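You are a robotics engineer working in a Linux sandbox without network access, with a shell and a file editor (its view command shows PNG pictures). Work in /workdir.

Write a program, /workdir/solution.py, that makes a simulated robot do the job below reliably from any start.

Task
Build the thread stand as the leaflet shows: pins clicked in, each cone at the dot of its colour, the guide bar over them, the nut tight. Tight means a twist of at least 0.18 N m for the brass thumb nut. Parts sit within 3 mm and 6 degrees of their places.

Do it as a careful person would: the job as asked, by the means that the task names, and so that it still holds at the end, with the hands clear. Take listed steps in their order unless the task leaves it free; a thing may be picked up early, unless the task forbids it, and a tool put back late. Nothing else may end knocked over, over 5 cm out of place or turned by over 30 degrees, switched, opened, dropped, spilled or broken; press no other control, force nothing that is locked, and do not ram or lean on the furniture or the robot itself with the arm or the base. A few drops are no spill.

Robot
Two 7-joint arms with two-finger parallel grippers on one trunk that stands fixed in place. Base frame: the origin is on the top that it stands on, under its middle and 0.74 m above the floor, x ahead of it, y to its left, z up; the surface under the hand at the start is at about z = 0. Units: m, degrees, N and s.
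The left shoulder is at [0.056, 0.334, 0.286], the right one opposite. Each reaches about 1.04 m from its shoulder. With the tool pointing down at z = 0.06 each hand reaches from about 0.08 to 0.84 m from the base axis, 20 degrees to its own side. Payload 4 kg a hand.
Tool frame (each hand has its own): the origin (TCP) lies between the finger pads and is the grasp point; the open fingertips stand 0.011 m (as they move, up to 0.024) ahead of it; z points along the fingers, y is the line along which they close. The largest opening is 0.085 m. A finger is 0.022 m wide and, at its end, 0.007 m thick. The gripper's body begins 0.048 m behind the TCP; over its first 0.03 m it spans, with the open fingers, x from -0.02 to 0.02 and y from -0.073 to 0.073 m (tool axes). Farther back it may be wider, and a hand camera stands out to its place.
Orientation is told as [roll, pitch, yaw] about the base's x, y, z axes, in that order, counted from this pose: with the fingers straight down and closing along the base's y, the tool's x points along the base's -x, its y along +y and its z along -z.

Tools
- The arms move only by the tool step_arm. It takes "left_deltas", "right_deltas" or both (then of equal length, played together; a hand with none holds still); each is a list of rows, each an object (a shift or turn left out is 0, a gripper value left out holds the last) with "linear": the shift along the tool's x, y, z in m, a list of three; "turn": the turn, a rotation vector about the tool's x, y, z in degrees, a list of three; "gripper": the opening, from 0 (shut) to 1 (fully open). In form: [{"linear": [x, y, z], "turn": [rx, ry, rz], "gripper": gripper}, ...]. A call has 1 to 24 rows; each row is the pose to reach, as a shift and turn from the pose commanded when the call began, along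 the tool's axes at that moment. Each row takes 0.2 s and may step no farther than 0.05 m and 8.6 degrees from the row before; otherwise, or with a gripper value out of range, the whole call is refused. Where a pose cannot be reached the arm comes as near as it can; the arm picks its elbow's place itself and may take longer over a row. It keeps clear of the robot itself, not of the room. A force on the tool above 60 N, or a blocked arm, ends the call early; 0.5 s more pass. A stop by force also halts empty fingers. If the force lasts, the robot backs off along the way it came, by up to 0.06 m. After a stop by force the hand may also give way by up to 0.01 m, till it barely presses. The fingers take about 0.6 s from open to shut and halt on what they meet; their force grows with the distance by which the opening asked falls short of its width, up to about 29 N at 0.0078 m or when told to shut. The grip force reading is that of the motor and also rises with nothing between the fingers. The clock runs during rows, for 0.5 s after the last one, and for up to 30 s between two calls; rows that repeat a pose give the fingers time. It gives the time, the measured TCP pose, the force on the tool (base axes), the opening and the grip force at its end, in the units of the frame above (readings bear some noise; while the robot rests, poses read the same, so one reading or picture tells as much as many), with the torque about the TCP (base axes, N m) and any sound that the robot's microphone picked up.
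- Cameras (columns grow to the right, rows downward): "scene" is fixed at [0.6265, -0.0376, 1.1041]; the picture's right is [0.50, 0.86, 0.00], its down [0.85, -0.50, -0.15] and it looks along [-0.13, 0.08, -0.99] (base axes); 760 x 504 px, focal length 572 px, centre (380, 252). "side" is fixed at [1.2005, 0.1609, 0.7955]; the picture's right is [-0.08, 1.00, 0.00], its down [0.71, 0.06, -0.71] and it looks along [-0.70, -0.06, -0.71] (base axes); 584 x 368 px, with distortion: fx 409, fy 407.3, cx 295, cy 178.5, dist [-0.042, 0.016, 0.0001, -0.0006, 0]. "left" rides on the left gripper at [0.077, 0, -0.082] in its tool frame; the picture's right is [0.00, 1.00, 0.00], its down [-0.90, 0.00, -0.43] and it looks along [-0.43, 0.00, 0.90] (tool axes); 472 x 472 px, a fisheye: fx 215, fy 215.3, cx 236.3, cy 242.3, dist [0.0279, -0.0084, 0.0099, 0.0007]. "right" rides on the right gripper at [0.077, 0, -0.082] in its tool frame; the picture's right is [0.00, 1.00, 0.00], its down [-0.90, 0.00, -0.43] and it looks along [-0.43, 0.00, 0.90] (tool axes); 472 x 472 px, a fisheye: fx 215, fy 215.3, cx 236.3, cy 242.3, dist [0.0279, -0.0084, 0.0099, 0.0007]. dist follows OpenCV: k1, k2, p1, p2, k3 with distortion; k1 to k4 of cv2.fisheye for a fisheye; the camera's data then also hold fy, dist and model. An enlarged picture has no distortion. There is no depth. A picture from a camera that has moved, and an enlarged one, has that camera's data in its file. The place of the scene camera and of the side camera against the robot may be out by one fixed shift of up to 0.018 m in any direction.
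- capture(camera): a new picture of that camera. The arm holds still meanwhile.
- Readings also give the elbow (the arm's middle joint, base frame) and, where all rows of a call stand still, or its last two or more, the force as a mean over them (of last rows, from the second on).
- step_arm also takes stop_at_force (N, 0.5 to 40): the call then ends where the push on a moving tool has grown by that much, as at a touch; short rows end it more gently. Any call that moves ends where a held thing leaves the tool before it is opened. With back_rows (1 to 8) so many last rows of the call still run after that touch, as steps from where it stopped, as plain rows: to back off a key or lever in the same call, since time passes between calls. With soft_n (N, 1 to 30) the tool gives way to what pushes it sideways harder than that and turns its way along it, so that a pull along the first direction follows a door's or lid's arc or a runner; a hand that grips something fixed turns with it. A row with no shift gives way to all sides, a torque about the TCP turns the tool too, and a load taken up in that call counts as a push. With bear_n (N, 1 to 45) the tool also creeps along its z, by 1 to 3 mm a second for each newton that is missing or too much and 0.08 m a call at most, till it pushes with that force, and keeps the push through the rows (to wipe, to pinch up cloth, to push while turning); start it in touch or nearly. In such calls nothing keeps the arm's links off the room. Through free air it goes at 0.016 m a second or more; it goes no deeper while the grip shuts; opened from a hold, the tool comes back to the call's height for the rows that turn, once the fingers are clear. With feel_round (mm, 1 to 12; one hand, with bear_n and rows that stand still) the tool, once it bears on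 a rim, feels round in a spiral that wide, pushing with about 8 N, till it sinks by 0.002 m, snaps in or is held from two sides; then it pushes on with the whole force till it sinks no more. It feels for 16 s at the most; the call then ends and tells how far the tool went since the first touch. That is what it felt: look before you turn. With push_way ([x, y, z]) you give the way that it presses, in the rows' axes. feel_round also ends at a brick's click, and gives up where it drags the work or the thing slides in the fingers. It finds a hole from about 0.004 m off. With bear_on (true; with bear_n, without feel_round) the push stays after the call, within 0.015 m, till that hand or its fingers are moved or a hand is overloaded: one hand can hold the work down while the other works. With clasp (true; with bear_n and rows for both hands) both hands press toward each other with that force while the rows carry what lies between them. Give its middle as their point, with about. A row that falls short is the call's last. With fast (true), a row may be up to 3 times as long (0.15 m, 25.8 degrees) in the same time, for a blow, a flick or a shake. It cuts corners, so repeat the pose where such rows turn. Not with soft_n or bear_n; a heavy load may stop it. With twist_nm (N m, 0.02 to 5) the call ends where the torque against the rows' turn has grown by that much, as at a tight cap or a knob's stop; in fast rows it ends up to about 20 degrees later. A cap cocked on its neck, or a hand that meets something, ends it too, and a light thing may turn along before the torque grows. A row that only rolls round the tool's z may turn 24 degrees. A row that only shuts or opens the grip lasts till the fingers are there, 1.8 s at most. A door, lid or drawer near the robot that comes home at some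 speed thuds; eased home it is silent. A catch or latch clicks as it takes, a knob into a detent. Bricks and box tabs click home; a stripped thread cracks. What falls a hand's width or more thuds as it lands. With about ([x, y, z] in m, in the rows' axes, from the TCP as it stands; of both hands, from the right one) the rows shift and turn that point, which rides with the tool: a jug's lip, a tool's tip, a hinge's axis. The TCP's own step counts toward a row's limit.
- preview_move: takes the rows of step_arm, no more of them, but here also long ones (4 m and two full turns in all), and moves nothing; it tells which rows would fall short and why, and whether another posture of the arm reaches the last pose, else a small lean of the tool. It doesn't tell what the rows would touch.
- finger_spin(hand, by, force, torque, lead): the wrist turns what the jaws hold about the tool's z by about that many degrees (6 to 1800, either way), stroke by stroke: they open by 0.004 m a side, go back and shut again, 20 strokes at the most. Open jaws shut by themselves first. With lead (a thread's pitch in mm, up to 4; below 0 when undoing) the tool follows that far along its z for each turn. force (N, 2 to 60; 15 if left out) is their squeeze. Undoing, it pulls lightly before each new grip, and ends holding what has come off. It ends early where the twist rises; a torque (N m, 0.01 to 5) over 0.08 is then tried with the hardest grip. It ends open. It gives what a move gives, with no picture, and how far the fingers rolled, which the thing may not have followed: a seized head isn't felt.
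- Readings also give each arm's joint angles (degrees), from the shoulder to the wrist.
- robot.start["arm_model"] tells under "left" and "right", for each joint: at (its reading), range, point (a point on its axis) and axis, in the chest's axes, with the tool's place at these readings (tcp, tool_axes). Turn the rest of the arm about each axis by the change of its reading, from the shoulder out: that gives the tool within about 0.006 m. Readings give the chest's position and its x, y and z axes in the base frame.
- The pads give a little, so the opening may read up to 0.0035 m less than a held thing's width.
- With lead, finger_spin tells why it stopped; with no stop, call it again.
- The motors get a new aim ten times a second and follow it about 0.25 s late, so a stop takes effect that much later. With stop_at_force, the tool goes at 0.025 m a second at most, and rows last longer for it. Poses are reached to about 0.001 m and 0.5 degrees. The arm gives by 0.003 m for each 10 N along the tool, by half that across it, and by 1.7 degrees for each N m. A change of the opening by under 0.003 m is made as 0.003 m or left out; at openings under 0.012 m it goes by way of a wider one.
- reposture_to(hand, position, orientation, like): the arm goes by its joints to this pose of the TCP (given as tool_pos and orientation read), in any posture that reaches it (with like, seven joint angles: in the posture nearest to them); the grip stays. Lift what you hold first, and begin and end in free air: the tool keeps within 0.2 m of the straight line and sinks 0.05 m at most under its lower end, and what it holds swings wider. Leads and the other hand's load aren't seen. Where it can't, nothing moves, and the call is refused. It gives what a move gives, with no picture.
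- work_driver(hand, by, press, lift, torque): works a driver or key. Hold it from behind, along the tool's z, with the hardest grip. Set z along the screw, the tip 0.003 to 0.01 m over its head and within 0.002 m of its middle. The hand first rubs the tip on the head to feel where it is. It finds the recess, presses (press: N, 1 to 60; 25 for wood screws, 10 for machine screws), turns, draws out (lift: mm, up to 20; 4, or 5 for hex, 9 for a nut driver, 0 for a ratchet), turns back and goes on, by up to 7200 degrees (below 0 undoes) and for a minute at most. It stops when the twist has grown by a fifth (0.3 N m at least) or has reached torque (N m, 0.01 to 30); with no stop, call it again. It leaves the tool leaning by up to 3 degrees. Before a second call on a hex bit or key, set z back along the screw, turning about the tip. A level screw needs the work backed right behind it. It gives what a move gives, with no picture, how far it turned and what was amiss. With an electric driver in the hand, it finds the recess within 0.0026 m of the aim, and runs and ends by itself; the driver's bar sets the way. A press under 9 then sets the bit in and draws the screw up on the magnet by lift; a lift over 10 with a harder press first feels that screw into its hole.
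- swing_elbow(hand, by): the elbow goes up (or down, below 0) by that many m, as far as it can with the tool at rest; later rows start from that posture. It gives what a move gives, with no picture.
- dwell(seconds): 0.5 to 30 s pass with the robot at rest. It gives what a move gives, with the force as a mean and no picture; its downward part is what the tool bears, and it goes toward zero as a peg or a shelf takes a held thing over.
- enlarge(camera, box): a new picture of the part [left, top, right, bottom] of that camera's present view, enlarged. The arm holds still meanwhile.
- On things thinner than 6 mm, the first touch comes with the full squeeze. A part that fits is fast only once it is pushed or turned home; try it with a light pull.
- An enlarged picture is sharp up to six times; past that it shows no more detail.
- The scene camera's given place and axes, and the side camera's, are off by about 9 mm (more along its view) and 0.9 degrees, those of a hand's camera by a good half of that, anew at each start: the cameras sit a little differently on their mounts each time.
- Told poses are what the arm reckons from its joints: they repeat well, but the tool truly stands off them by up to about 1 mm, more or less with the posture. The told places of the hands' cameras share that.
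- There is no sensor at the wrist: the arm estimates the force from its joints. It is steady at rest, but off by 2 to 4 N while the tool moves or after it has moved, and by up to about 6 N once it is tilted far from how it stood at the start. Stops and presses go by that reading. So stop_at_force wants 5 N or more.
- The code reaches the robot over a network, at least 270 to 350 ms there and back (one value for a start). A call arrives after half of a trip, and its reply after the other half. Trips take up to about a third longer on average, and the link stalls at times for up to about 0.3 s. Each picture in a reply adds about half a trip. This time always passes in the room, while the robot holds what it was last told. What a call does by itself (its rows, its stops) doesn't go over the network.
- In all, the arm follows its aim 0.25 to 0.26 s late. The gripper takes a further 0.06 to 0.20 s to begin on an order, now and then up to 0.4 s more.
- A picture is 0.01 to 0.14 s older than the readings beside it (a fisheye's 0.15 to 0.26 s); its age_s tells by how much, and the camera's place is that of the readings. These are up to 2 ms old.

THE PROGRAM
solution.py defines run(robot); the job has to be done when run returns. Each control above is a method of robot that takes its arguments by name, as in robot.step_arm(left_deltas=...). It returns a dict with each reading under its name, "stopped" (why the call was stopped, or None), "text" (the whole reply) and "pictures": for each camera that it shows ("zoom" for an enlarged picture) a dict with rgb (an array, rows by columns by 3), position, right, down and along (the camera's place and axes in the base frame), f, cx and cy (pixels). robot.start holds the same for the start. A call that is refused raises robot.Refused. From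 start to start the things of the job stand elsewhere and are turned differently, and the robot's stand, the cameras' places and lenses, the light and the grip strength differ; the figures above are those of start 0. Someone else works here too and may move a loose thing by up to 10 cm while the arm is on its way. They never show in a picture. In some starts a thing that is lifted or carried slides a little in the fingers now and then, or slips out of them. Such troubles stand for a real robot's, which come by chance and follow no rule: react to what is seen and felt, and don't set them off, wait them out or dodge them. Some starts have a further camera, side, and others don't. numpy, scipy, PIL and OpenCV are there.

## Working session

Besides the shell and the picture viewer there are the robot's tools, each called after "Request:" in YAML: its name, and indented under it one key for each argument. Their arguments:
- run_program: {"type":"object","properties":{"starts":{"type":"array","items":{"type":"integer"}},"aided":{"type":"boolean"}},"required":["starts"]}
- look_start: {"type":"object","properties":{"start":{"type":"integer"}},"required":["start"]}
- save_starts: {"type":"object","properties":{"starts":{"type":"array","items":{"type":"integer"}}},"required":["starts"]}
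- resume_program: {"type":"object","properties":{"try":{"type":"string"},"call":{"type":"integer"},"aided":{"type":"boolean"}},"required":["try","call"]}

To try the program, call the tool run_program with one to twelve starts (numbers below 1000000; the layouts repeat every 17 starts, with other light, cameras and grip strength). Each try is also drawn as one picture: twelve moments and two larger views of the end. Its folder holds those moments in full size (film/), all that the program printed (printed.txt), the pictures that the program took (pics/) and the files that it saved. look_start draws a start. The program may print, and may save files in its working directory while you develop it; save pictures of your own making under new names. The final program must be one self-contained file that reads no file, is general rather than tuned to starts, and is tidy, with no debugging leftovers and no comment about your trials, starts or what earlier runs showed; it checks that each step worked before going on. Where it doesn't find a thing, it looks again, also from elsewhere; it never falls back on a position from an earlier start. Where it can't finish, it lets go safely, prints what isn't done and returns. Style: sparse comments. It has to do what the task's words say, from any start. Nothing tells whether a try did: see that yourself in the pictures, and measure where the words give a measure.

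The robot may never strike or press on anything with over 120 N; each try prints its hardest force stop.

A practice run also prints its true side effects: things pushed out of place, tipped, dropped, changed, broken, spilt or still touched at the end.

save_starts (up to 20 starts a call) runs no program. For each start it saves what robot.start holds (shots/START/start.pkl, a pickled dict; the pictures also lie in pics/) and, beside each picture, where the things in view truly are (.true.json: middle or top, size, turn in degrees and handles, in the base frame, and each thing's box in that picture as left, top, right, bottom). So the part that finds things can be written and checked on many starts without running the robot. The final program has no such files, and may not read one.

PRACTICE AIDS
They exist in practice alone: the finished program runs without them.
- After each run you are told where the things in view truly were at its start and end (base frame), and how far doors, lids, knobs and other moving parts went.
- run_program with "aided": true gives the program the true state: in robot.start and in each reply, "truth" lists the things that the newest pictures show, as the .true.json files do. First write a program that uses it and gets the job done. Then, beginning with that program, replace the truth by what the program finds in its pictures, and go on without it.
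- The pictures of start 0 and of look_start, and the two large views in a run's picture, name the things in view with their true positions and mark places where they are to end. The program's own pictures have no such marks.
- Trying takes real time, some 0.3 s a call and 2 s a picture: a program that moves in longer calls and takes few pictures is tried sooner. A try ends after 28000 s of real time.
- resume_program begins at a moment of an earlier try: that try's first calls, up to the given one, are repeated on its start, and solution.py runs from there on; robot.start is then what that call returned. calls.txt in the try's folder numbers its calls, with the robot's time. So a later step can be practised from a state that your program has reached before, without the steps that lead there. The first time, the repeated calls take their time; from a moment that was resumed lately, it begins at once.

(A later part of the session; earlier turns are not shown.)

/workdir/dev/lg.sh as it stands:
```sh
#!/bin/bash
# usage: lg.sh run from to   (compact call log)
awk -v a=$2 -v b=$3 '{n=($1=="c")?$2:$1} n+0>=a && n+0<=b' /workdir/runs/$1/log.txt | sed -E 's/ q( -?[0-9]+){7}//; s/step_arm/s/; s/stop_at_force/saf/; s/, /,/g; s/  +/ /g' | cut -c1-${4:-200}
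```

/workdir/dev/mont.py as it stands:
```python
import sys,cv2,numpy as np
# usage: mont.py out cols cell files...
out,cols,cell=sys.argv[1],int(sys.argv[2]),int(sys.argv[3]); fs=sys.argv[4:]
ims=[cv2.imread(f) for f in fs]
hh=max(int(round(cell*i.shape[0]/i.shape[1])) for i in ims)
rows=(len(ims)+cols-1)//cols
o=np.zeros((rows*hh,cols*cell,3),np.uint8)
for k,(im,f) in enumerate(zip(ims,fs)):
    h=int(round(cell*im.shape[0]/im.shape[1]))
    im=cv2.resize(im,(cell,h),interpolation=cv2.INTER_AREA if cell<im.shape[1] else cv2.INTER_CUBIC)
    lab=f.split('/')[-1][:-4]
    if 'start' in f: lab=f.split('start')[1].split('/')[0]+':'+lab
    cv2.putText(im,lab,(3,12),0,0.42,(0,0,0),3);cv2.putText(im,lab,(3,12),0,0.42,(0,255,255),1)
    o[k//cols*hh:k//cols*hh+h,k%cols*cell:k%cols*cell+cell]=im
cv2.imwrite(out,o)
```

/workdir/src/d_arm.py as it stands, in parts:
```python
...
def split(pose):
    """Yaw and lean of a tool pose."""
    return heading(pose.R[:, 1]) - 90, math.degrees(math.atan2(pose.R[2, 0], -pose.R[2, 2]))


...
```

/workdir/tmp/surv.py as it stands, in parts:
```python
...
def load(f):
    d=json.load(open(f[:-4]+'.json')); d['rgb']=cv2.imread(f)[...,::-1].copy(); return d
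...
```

View /workdir/tmp/m.png

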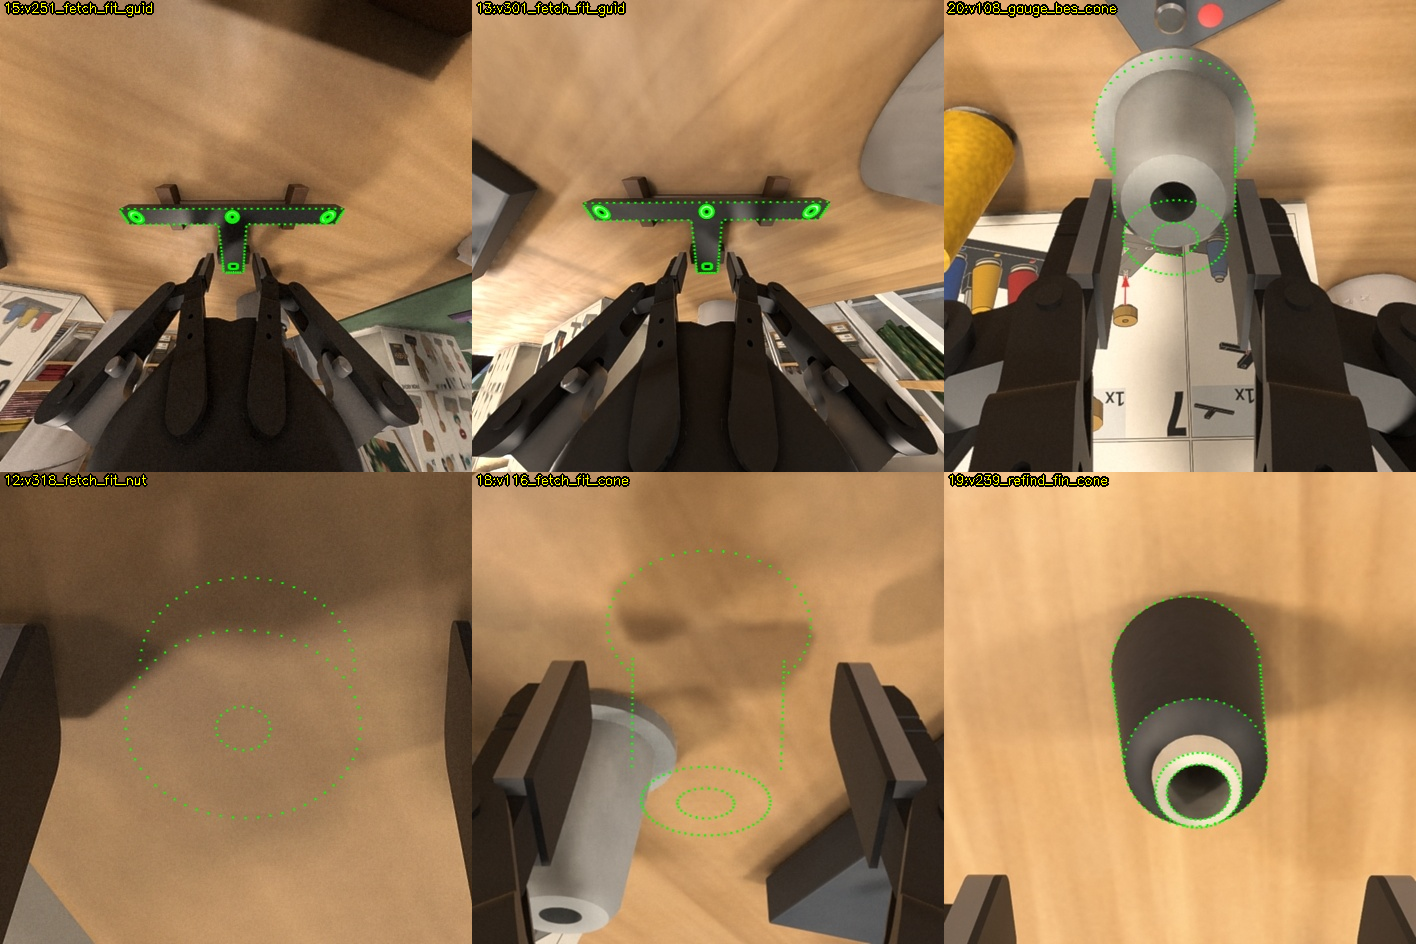

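```bash
cd /workdir && dev/lg.sh 023_start13 66 80 190; echo; dev/lg.sh 023_start21 188 212 170; echo; for r in 12 17 19; do grep -B3 -A6 'seek pin' runs/023_start$r/log.txt | grep -v '^  c\| gen ' | cut -c1-130 | head -12; echo; done; python3 -c "
import json,glob
for f in glob.glob('/workdir/shots/[67]/pics/000_scene.true.json'): print([t for t in json.load(open(f))['things'] if 'rest' in t['name'] or 'bar' in t['name']])"
```

```text
 c 66 swing_elb l 0 {'by': 0.3} [0.4302,0.1214,0.1283] [0.2,0.0,-74.7] F [-2.1,0.2,13.7] Tz -0.05 o 0.0099 32 ['left hand out of reach,approached as far as the arm can: row 1']
 c 67 s l 1 [0.4292,0.121,0.1264] [0.3,-0.2,-74.2] F [-0.8,0.3,21.6] Tz 0.05 o 0.0099 32 
 c 68 s l 1 [0.4285,0.1218,0.1224] [-0.2,0.1,-74.8] F [0.8,-0.7,20.5] Tz 0.04 o 0.0099 32 
69 169s fit_base fit base [ 0.03 0.16 -0.09] [ 0. -0. -0.04] sup 0.89 seen 0.89
70 169s gauge fit pin [-0.13 0.03 -0.2 ] [ 0.18 0. -0. ] sup 0.33 seen 0.79
70 169s gauge best_of pin [ 1.96 -9.75 -14.84] [-11.39 -2.87 0.03] sup 0.55 seen 0.83
 c 71 s l 2 [0.4246,0.1269,0.121] [0.0,12.3,-75.0] F [0.7,-1.0,5.7] Tz 0.03 o 0.0099 32 
 c 72 s l 1 [0.4259,0.1276,0.1282] [-0.3,12.1,-74.5] F [-0.1,1.3,0.1] Tz -0.03 o 0.0099 32 
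 c 73 s l 1 [0.4273,0.1262,0.1298] [0.3,12.2,-75.1] F [0.3,-0.9,0.2] Tz -0.19 o 0.0099 32 
 c 74 s l 1 [0.4278,0.1257,0.121] [0.3,11.7,-74.6] F [0.1,1.3,1.6] Tz -0.01 o 0.0099 32 
 c 75 s l 2 [0.4283,0.1255,0.121] [0.4,11.8,-74.5] F [-0.7,2.3,13.6] Tz -0.1 o 0.0099 32 
 c 76 s l 2 [0.4288,0.125,0.1187] [0.3,11.5,-75.0] F [-0.1,2.1,22.5] Tz -0.12 o 0.0099 32 
 c 77 s l 2 [0.4283,0.1251,0.1164] [0.4,11.6,-74.4] F [1.3,0.4,24.1] Tz -0.05 o 0.0096 31 
77 180s !! TROUBLE in enter the left arm did not get there
77 180s -> recover pin
 c 78 s l 5 [0.4254,0.1267,0.1851] [-0.2,12.1,-74.6] F [0.2,-0.5,-1.2] Tz -0.16 o 0.0096 32 
 c 79 s l 1 [0.4279,0.1252,0.1962] [0.3,11.6,-74.4] F [-1.6,0.8,-1.6] Tz -0.22 o 0.0096 32 
 c 80 s l 6 [0.401,0.1278,0.1367] [0.0,11.8,-94.6] F [0.0,1.6,0.4] Tz -0.05 o 0.0096 32 

 c 188 s l 1 [0.2742,0.1962,0.1369] [0.2,-1.2,44.4] F [1.6,0.1,-1.8] Tz 0.06 o 0.0336 35 
 c 189 s l 6 {'saf': 9} [0.274,0.1962,0.1348] [0.2,-1.2,44.4] F [1.9,-1.9,-0.1] Tz 0.05 o 0.0336 35 ['stopped in row 5 (left hand): FORCE']
 c 190 s l 1 [0.274,0.1965,0.138] [0.1,-1.2,44.4] F [2.9,0.2,-1.8] Tz -0.01 o 0.0336 36 
 c 191 s l 1 [0.2746,0.197,0.1368] [-0.3,-0.6,43.9] F [2.4,0.0,-0.6] Tz 0.08 o 0.0336 36 
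 c 192 s l 6 {'saf': 9} [0.2752,0.1969,0.1349] [-0.3,-0.6,43.9] F [3.5,0.1,1.0] Tz 0.12 o 0.0336 36 ['stopped in row 6 (left hand): FORCE']
 c 193 s l 1 [0.2752,0.1968,0.1379] [-0.3,-0.6,43.9] F [3.9,-0.5,-1.7] Tz -0.03 o 0.0336 36 
 c 194 s l 1 [0.2735,0.1955,0.1376] [-0.3,-0.6,44.4] F [2.9,-0.2,-2.4] Tz 0.12 o 0.0336 36 
 c 195 s l 6 {'saf': 9} [0.2735,0.1957,0.1347] [-0.3,-0.6,44.4] F [0.8,-1.2,0.1] Tz 0.13 o 0.0336 36 ['stopped in row 5 (left hand): FORCE']
 c 196 s l 1 [0.2732,0.1956,0.1381] [-0.3,-0.6,44.4] F [1.9,0.8,-1.4] Tz -0.01 o 0.0336 35 
 c 197 s l 1 [0.2738,0.1964,0.1367] [-0.3,-0.6,44.4] F [2.9,0.6,-1.1] Tz 0.09 o 0.0336 36 
 c 198 s l 6 {'saf': 9} [0.2738,0.1968,0.1349] [-0.3,-0.6,44.4] F [1.3,-0.3,0.2] Tz 0.0 o 0.0336 36 ['stopped in row 6 (left hand): FORCE']
 c 199 s l 1 [0.2739,0.1969,0.1386] [0.2,-0.7,44.4] F [1.7,0.3,-1.8] Tz -0.09 o 0.0336 36 
 c 200 s l 1 [0.2742,0.1947,0.1364] [-0.2,-1.0,44.4] F [2.5,0.7,-0.7] Tz -0.03 o 0.0336 36 
 c 201 s l 6 {'saf': 9} [0.2745,0.195,0.1348] [-0.1,-0.9,44.4] F [0.9,-0.6,0.4] Tz 0.05 o 0.0336 35 ['stopped in row 5 (left hand): FORCE']
 c 202 s l 1 [0.2738,0.1954,0.1382] [-0.1,-1.0,44.4] F [2.1,0.7,-2.2] Tz -0.02 o 0.0336 36 
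 c 203 s l 1 [0.2749,0.1975,0.1368] [-0.1,-0.9,44.4] F [1.3,0.0,-0.9] Tz 0.05 o 0.0336 36 
 c 204 s l 6 {'saf': 9} [0.2754,0.1968,0.1349] [-0.1,-0.9,44.4] F [0.2,-0.1,1.0] Tz 0.09 o 0.0336 36 ['stopped in row 5 (left hand): FORCE']
 c 205 s l 1 [0.2756,0.197,0.138] [-0.1,-0.9,44.4] F [1.6,0.3,0.0] Tz 0.04 o 0.0333 36 
 c 206 s l 1 [0.2732,0.1954,0.1365] [0.0,-0.4,43.9] F [1.2,0.8,-0.8] Tz 0.12 o 0.0333 36 
 c 207 s l 6 {'saf': 9} [0.2734,0.1952,0.1348] [-0.2,-0.5,43.8] F [2.6,0.8,0.2] Tz 0.05 o 0.0333 36 ['stopped in row 6 (left hand): FORCE']
 c 208 s l 1 [0.2726,0.1954,0.1374] [-0.2,-0.5,43.9] F [2.0,-0.3,-2.7] Tz 0.01 o 0.0333 36 
 c 209 s l 1 [0.2743,0.1963,0.1349] [-0.3,-1.0,44.7] F [1.3,-1.1,-1.0] Tz 0.04 o 0.0333 36 
 c 210 s l 3 {'bear_n': 8,'feel_round': 4} [0.2746,0.1968,0.1347] [-0.1,-0.6,44.6] F [0.8,-0.9,5.9] Tz -0.09 o 0.0333 36 ['the left tool went since the first touch: [-0.0
210 429s !! TROUBLE in enter the cone holder did not go in
210 429s -> recover cone holder
 c 211 s l 5 [0.274,0.1976,0.2123] [-0.2,-0.8,44.7] F [2.3,0.2,-2.9] Tz -0.05 o 0.0333 36 
 c 212 s l 1 [0.2742,0.1964,0.2145] [-0.3,-0.8,44.7] F [0.4,-1.6,-0.9] Tz -0.07 o 0.0333 36 

52 128s     refind find pin block [-17.52 -12.7    0.19] 26.9 sup 0.33 seen 0.65
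52 128s -> seek pin block
53 128s     spot find pin block [ 323.13 -186.95   -1.34] 44.7 sup 0.44 seen 0.88
53 128s     spot find pin block [ 316.47 -292.     -0.12] 44.8 sup 0.35 seen 0.8
53 128s     spot find pin block [ 331.96 -276.6    -0.23] 44.8 sup 0.35 seen 0.85
53 128s     spot find pin block [ 343.43 -265.19   -0.05] 44.8 sup 0.35 seen 0.85
55 132s     spot find pin block [ 287.45 -223.39   -7.62] 45.0 sup 0.58 seen 0.76

30 84s     refind find pin block [-10.29   4.32   0.1 ] 40.2 sup 0.57 seen 0.66
30 84s -> seek pin block
31 84s     spot find pin block [ 313.33 -166.83   -2.92] 40.6 sup 0.79 seen 0.86
31 84s     spot find pin block [ 315.82 -164.39   -3.88] 40.7 sup 0.7 seen 0.86
31 84s     spot find pin block [ 324.58 -157.18   -2.86] 40.7 sup 0.68 seen 0.85
31 84s     spot find pin block [ 333.07 -150.32   -1.53] 40.7 sup 0.65 seen 0.85
--
31 84s   plan left [41.  0.] [ 256.4  -215.66    6.  ]
33 89s     refind find pin block [-9.04  3.62 -0.32] 40.1 sup 0.61 seen 0.66
33 89s -> seek pin block
34 89s     spot find pin block [ 313.09 -166.86   -3.83] 40.6 sup 0.82 seen 0.86
34 89s     spot find pin block [ 316.9  -163.88   -2.86] 40.6 sup 0.74 seen 0.86

49 124s     refind find pin block [22.44  3.89 -0.03] 32.9 sup 0.55 seen 0.59
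49 124s -> seek pin block
50 124s     spot find pin block [ 353.64 -138.97   -4.5 ] 32.1 sup 0.97 seen 0.82
50 124s     spot find pin block [ 362.32 -133.7    -3.16] 32.1 sup 0.79 seen 0.81
50 124s     spot find pin block [ 402.97 -184.32   -4.16] 43.9 sup 0.53 seen 0.79
50 124s     spot find pin block [ 395.49 -191.84   -2.34] 43.9 sup 0.53 seen 0.79
52 128s     spot find pin block [ 357.56 -137.54    0.18] 33.1 sup 0.98 seen 0.74

[{'name': 'thread guide bar', 'centre': [0.259, 0.071, 0.019], 'size': [0.176, 0.084, 0.01], 'yaw': 65.0, 'tilt': 0, 'foot_top_z': [0.014, 0.024], 'box': [363, 135, 426, 187]}, {'name': 'wooden rest', 'centre': [0.266, 0.068, 0.007], 'size': [0.122, 0.094, 0.014], 'yaw': 65.0, 'tilt': 0, 'foot_top_z': [0.0, 0.014], 'box': [369, 136, 420, 186]}]
[{'name': 'thread guide bar', 'centre': [0.195, -0.011, 0.019], 'size': [0.176, 0.084, 0.01], 'yaw': 30.0, 'tilt': 0, 'foot_top_z': [0.014, 0.024]}, {'name': 'wooden rest', 'centre': [0.199, -0.018, 0.007], 'size': [0.122, 0.094, 0.014], 'yaw': 30.0, 'tilt': 0, 'foot_top_z': [0.0, 0.014]}]
```

```bash
cd /workdir && dev/lg.sh 023_start13 56 66 170; echo; dev/lg.sh 023_start21 176 186 170;  dev/lg.sh 023_start21 213 222 170 | grep -v '^ c'; python3 dev/mont.py tmp/m.png 3 472 runs/023_start13/v070_gauge_bes* $(ls runs/023_start21/v1[78]*gauge_bes* | tail -1) $(ls runs/023_start21/v1[78]*survey_host* | tail -1) runs/023_start17/v030_refind* runs/023_start19/v049_refind* runs/023_start12/v052_refind*
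```

```text
56 142s refind find pin block [-0.47 0.44 -0.77] 61.2 sup 0.94 seen 0.69
57 142s sight fit pin [-0.09 -0.02 -0.3 ] [0.19 0.05 0. ] sup 0.97 seen 0.69
 c 58 s l 1 [0.2596,-0.1533,0.1487] [0.1,-0.1,61.1] F [-0.3,-1.3,0.5] Tz -0.05 o 0.0317 0 
 c 59 s l 14 {'saf': 10} [0.2592,-0.1536,0.0836] [0.1,-0.2,61.1] F [1.4,0.3,1.8] Tz 0.09 o 0.0317 0 
60 148s fetch fit pin [ 0.34 -0.22 -0.21] [ 0.11 -0.03 -0. ] sup 0.95 seen 0.69
 c 61 s l 2 [0.2592,-0.1538,0.0832] [0.1,-0.1,61.6] F [0.3,-0.1,1.6] Tz -0.02 o 0.0099 32 
 c 62 s l 3 [0.2583,-0.1536,0.1142] [0.1,-0.1,61.6] F [0.6,1.2,-1.8] Tz -0.21 o 0.0099 10 
 c 63 s l 24 [0.3372,-0.0254,0.3837] [0.2,-0.1,165.2] F [0.1,-0.5,-0.2] Tz 0.08 o 0.0099 32 
 c 64 s l 24 [0.4274,0.1209,0.1494] [-0.1,0.0,-74.7] F [0.4,-1.0,0.1] Tz 0.07 o 0.0099 32 
 c 65 s l 3 [0.43,0.1213,0.1284] [0.2,-0.2,-74.6] F [-1.9,0.3,14.1] Tz 0.03 o 0.0099 32 
 c 66 swing_elb l 0 {'by': 0.3} [0.4302,0.1214,0.1283] [0.2,0.0,-74.7] F [-2.1,0.2,13.7] Tz -0.05 o 0.0099 32 ['left hand out of reach,approached as far as the arm can: r

176 363s fetch fit cone holder [-0.25 -0.26 -0.2 ] [ 0.16 -0. 0. ] sup 0.81 seen 0.88
 c 177 s l 2 [0.6103,0.4592,0.0385] [0.2,-0.1,60.1] F [1.7,0.3,-0.2] Tz 0.05 o 0.0336 36 
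 c 178 s l 4 [0.6108,0.4593,0.0682] [0.2,-0.1,60.1] F [2.5,0.6,-0.7] Tz -0.05 o 0.0336 36 
 c 179 s l 22 [0.2983,0.2194,0.1581] [0.3,0.1,44.3] F [1.3,2.5,0.5] Tz 0.21 o 0.0336 36 
180 372s fit_base fit base [ 0.03 -0.04 0.32] [ 0. -0. -0.06] sup 0.84 seen 0.62
181 372s survey_host best_of pin [ 0.04 -0.04 -0.03] [-0.05 0.21 0. ] sup 0.97 seen 0.73
182 372s gauge fit cone holder [-0.08 -0.39 -0.37] [-0.34 0.77 0. ] sup 0.74 seen 0.72
182 372s gauge best_of cone holder [ 1.01 0.56 -1.11] [ 0.12 0.09 -0. ] sup 0.77 seen 0.72
 c 183 s l 2 [0.2736,0.1961,0.1526] [-0.3,-0.7,44.3] F [2.9,1.7,-1.5] Tz -0.1 o 0.0336 36 
 c 184 s l 1 [0.2738,0.196,0.1419] [-0.2,-0.6,44.4] F [2.4,-2.2,-1.4] Tz 0.07 o 0.0336 35 
 c 185 s l 2 [0.2742,0.1968,0.1369] [-0.3,-0.6,44.4] F [0.0,-1.1,-0.8] Tz 0.11 o 0.0336 36 
 c 186 s l 6 {'saf': 9} [0.2749,0.1961,0.1346] [-0.3,-0.6,44.4] F [3.7,0.2,-1.4] Tz 0.1 o 0.0336 36 ['stopped in row 6 (left hand): FORCE']
214 438s fit_base fit base [-0.33 0.22 0.43] [ 0. -0. 0.12] sup 0.99 seen 0.64
215 438s survey_host best_of pin [-0.01 0.03 -0.05] [-0.31 -0.19 0. ] sup 0.88 seen 0.73
216 438s gauge fit cone holder [-0.09 0.22 -0.2 ] [ 0.36 -0.37 -0. ] sup 0.68 seen 0.7
216 438s gauge best_of cone holder [ 0.69 0.51 -0.05] [ 0.64 -1.04 0. ] sup 0.7 seen 0.71
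221 451s entered [ 0.34 -0.09 -0.02] 0.1 F [2.4 0.1 3.1]
```

View /workdir/tmp/m.png

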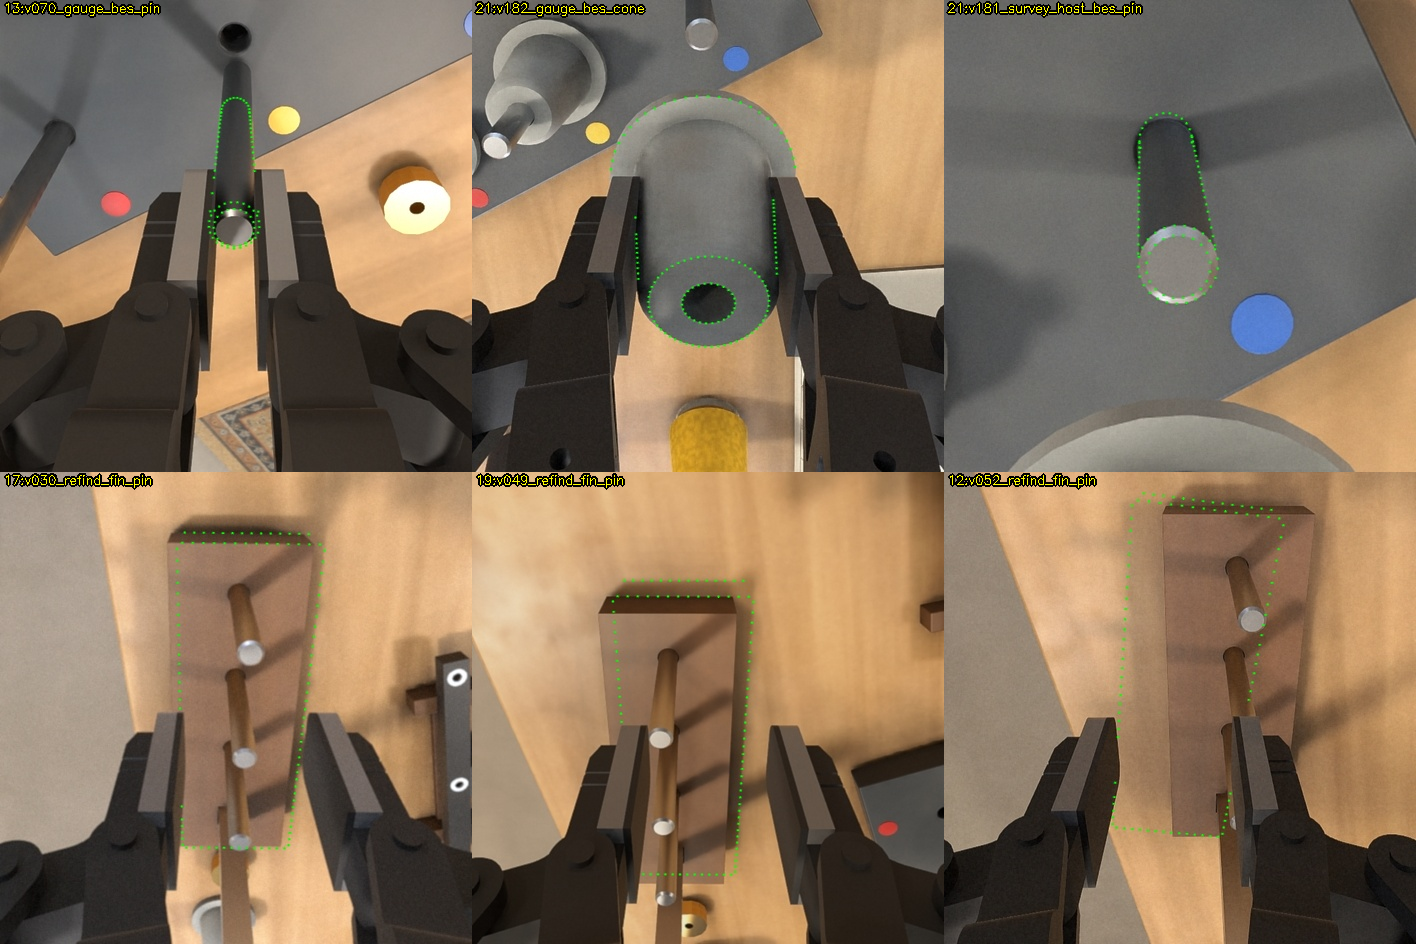

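```bash
cd /workdir && dev/lg.sh 023_start21 213 221 150 | grep '^ c'; for r in runs/023_*; do awk '/== mount/{m=$5" "$6; n=0} /saf.*: 9|stop_at_force.: 9/{n++} /entered/{printf "%s:%d ", substr(m,1,6), n}' $r/log.txt | sed 's/cone h/H/g; s/pin /P/g; s/red co/C/; s/yellow/C/; s/blue c/C/; s/mast /M/; s/guide /B/; s/nut /N/'; echo; done; grep -h 'gauge fit' runs/023_*/log.txt | awk '{print $5,$6}' | sort | uniq -c >/dev/null; grep -h 'gauge' runs/023_*/log.txt | python3 -c "
import sys,re,numpy as np
L=sys.stdin.read().strip().split('\n')
for a,b in zip(L[::2],L[1::2]):
    g=lambda l:(np.array(re.search(r'\[(.*?)\]',l)[1].split(),float),float(re.search(r'sup (\S+)',l)[1]))
    (da,sa),(db,sb)=g(a),g(b)
    if sb>sa+0.08 or sa<0.6: print(re.sub(' +',' ',a)[:100],'|',re.sub(' +',' ',b).split('[',1)[1])
"
```

```text
 c 213 s l 22 [0.2384,0.1921,0.159] [0.0,-0.9,-176.2] F [2.1,0.0,-2.1] Tz 0.17 o 0.0333 36 
 c 217 s l 2 [0.2724,0.1952,0.1528] [0.0,-1.2,-176.2] F [0.4,0.7,-0.3] Tz -0.06 o 0.0333 36 
 c 218 s l 1 [0.2719,0.1952,0.1428] [0.0,-1.2,-176.2] F [1.6,1.3,0.1] Tz 0.11 o 0.0333 36 
 c 219 s l 2 [0.2721,0.1953,0.1371] [0.0,-1.2,-176.2] F [1.9,-0.6,-1.4] Tz 0.12 o 0.0333 36 
 c 220 s l 6 {'saf': 9} [0.2724,0.1951,0.1302] [0.0,-1.2,-176.2] F [0.9,-0.6,0.7] Tz 0.17 o 0.0333 36 
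 c 221 s l 19 {'saf': 10} [0.2727,0.1947,0.0586] [0.1,-1.2,-176.2] F [2.4,0.1,3.1] Tz 0.07 o 0.0333 36 
P:1 P:1 P:2 H:1 H:1 H:1 C:1 C:1 C:1 M:1 B:1 N:1 
P:2 P:1 P:2 H:1 H:2 
P:1 P:1 P:1 H:1 H:1 H:1 C:1 C:1 C:1 M:1 B:1 N:1 
P:1 P:1 P:1 H:1 H:1 H:1 C:1 C:1 C:1 M:1 
P:1 P:1 P:1 H:1 H:2 H:1 C:1 C:1 C:1 M:1 
P:1 P:1 P:1 H:1 H:1 H:2 C:1 C:1 C:1 M:7 B:1 N:1 
P:4 P:1 P:1 H:8 H:1 H:1 C:1 C:1 C:1 M:1 B:1 N:1 
P:1 P:1 P:1 H:1 H:1 H:1 C:1 C:1 C:1 M:2 B:1 N:2 
P:1 P:1 P:1 
P:1 P:1 P:4 H:1 H:1 H:9 C:1 C:1 C:1 M:1 B:1 N:1 
159 322s gauge fit cone holder [ 0.98 -0.99 0.19] [-1.11 0.75 0.01] sup 0.75 seen 0.87 |  1.25 -0.96 0.46] [-0.68 1.07 0.03] sup 0.88 seen 0.87
70 169s gauge fit pin [-0.13 0.03 -0.2 ] [ 0.18 0. -0. ] sup 0.33 seen 0.79 |  1.96 -9.75 -14.84] [-11.39 -2.87 0.03] sup 0.55 seen 0.83
82 185s gauge fit pin [ 0.21 -0.25 -0.26] [ 0.86 -0.37 -0. ] sup 0.53 seen 0.8 |  0.19 -9.49 -3.44] [-3.97 -0.37 0.03] sup 0.91 seen 0.74
288 584s gauge fit mast [ 0.53 0.06 -0.54] [ 0.02 -0.22 -0.25] sup 0.86 seen 0.48 |  0.37 0.3 -2.2 ] [ 0.04 -0.24 -0.23] sup 0.95 seen 0.48
128 250s gauge fit cone holder [0.2 0.22 0.17] [-0.11 -0.15 0. ] sup 0.71 seen 0.87 | -1.51 1.06 -0.26] [-0.16 0.37 0.02] sup 0.85 seen 0.86
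211 418s gauge fit cone [-0.14 0.09 -0.2 ] [-0.01 -0.52 0. ] sup 0.83 seen 0.84 | -1.08 -0.1 -0.24] [-0.1 -0.03 -0. ] sup 0.91 seen 0.84
291 561s gauge fit guide bar [-0.04 -0.05 0.07] [ 0.3 -0.12 0.37] sup 0.86 seen 0.41 | -0.05 -0.46 -1.45] [-0.05 -0.16 0.33] sup 0.95 seen 0.42
132 261s gauge fit cone holder [ 0.1 -0.3 -0.15] [-0.41 0.09 0. ] sup 0.62 seen 0.78 |  3.11 -1.02 1.06] [-0.57 -0.99 0. ] sup 0.71 seen 0.8
205 402s gauge fit cone [-0.69 0.58 -0.29] [-0.45 0.36 -0. ] sup 0.27 seen 0.81 | -1.81 0.35 -4.14] [ 0.4 1.3 -0. ] sup 0.8 seen 0.81
108 220s gauge fit cone holder [-0.18 0.06 0.17] [-0.13 -0.13 0. ] sup 0.06 seen 0.64 |  0.45 -0.39 -14.91] [ 4.54 3.73 -0.05] sup 0.35 seen 0.86
113 227s gauge fit cone holder [0.22 0.17 0.11] [-0.19 0.14 0. ] sup 0.03 seen 0.62 |  1.02 -1.01 -16.81] [ 2.45 1.43 -0.01] sup 0.32 seen 0.84
118 233s gauge fit cone holder [ 0.11 -0.09 0.14] [-0.23 0.2 0. ] sup 0.06 seen 0.62 |  -0.01 0.04 -16.46] [ 6.33 5.4 -0. ] sup 0.34 seen 0.88
333 670s gauge fit guide bar [-0.21 0.46 -0.07] [ 0. -0.11 0. ] sup 0.87 seen 0.41 | -0.12 0.76 -0.79] [ 1.11 -0.45 0.01] sup 0.96 seen 0.41
```

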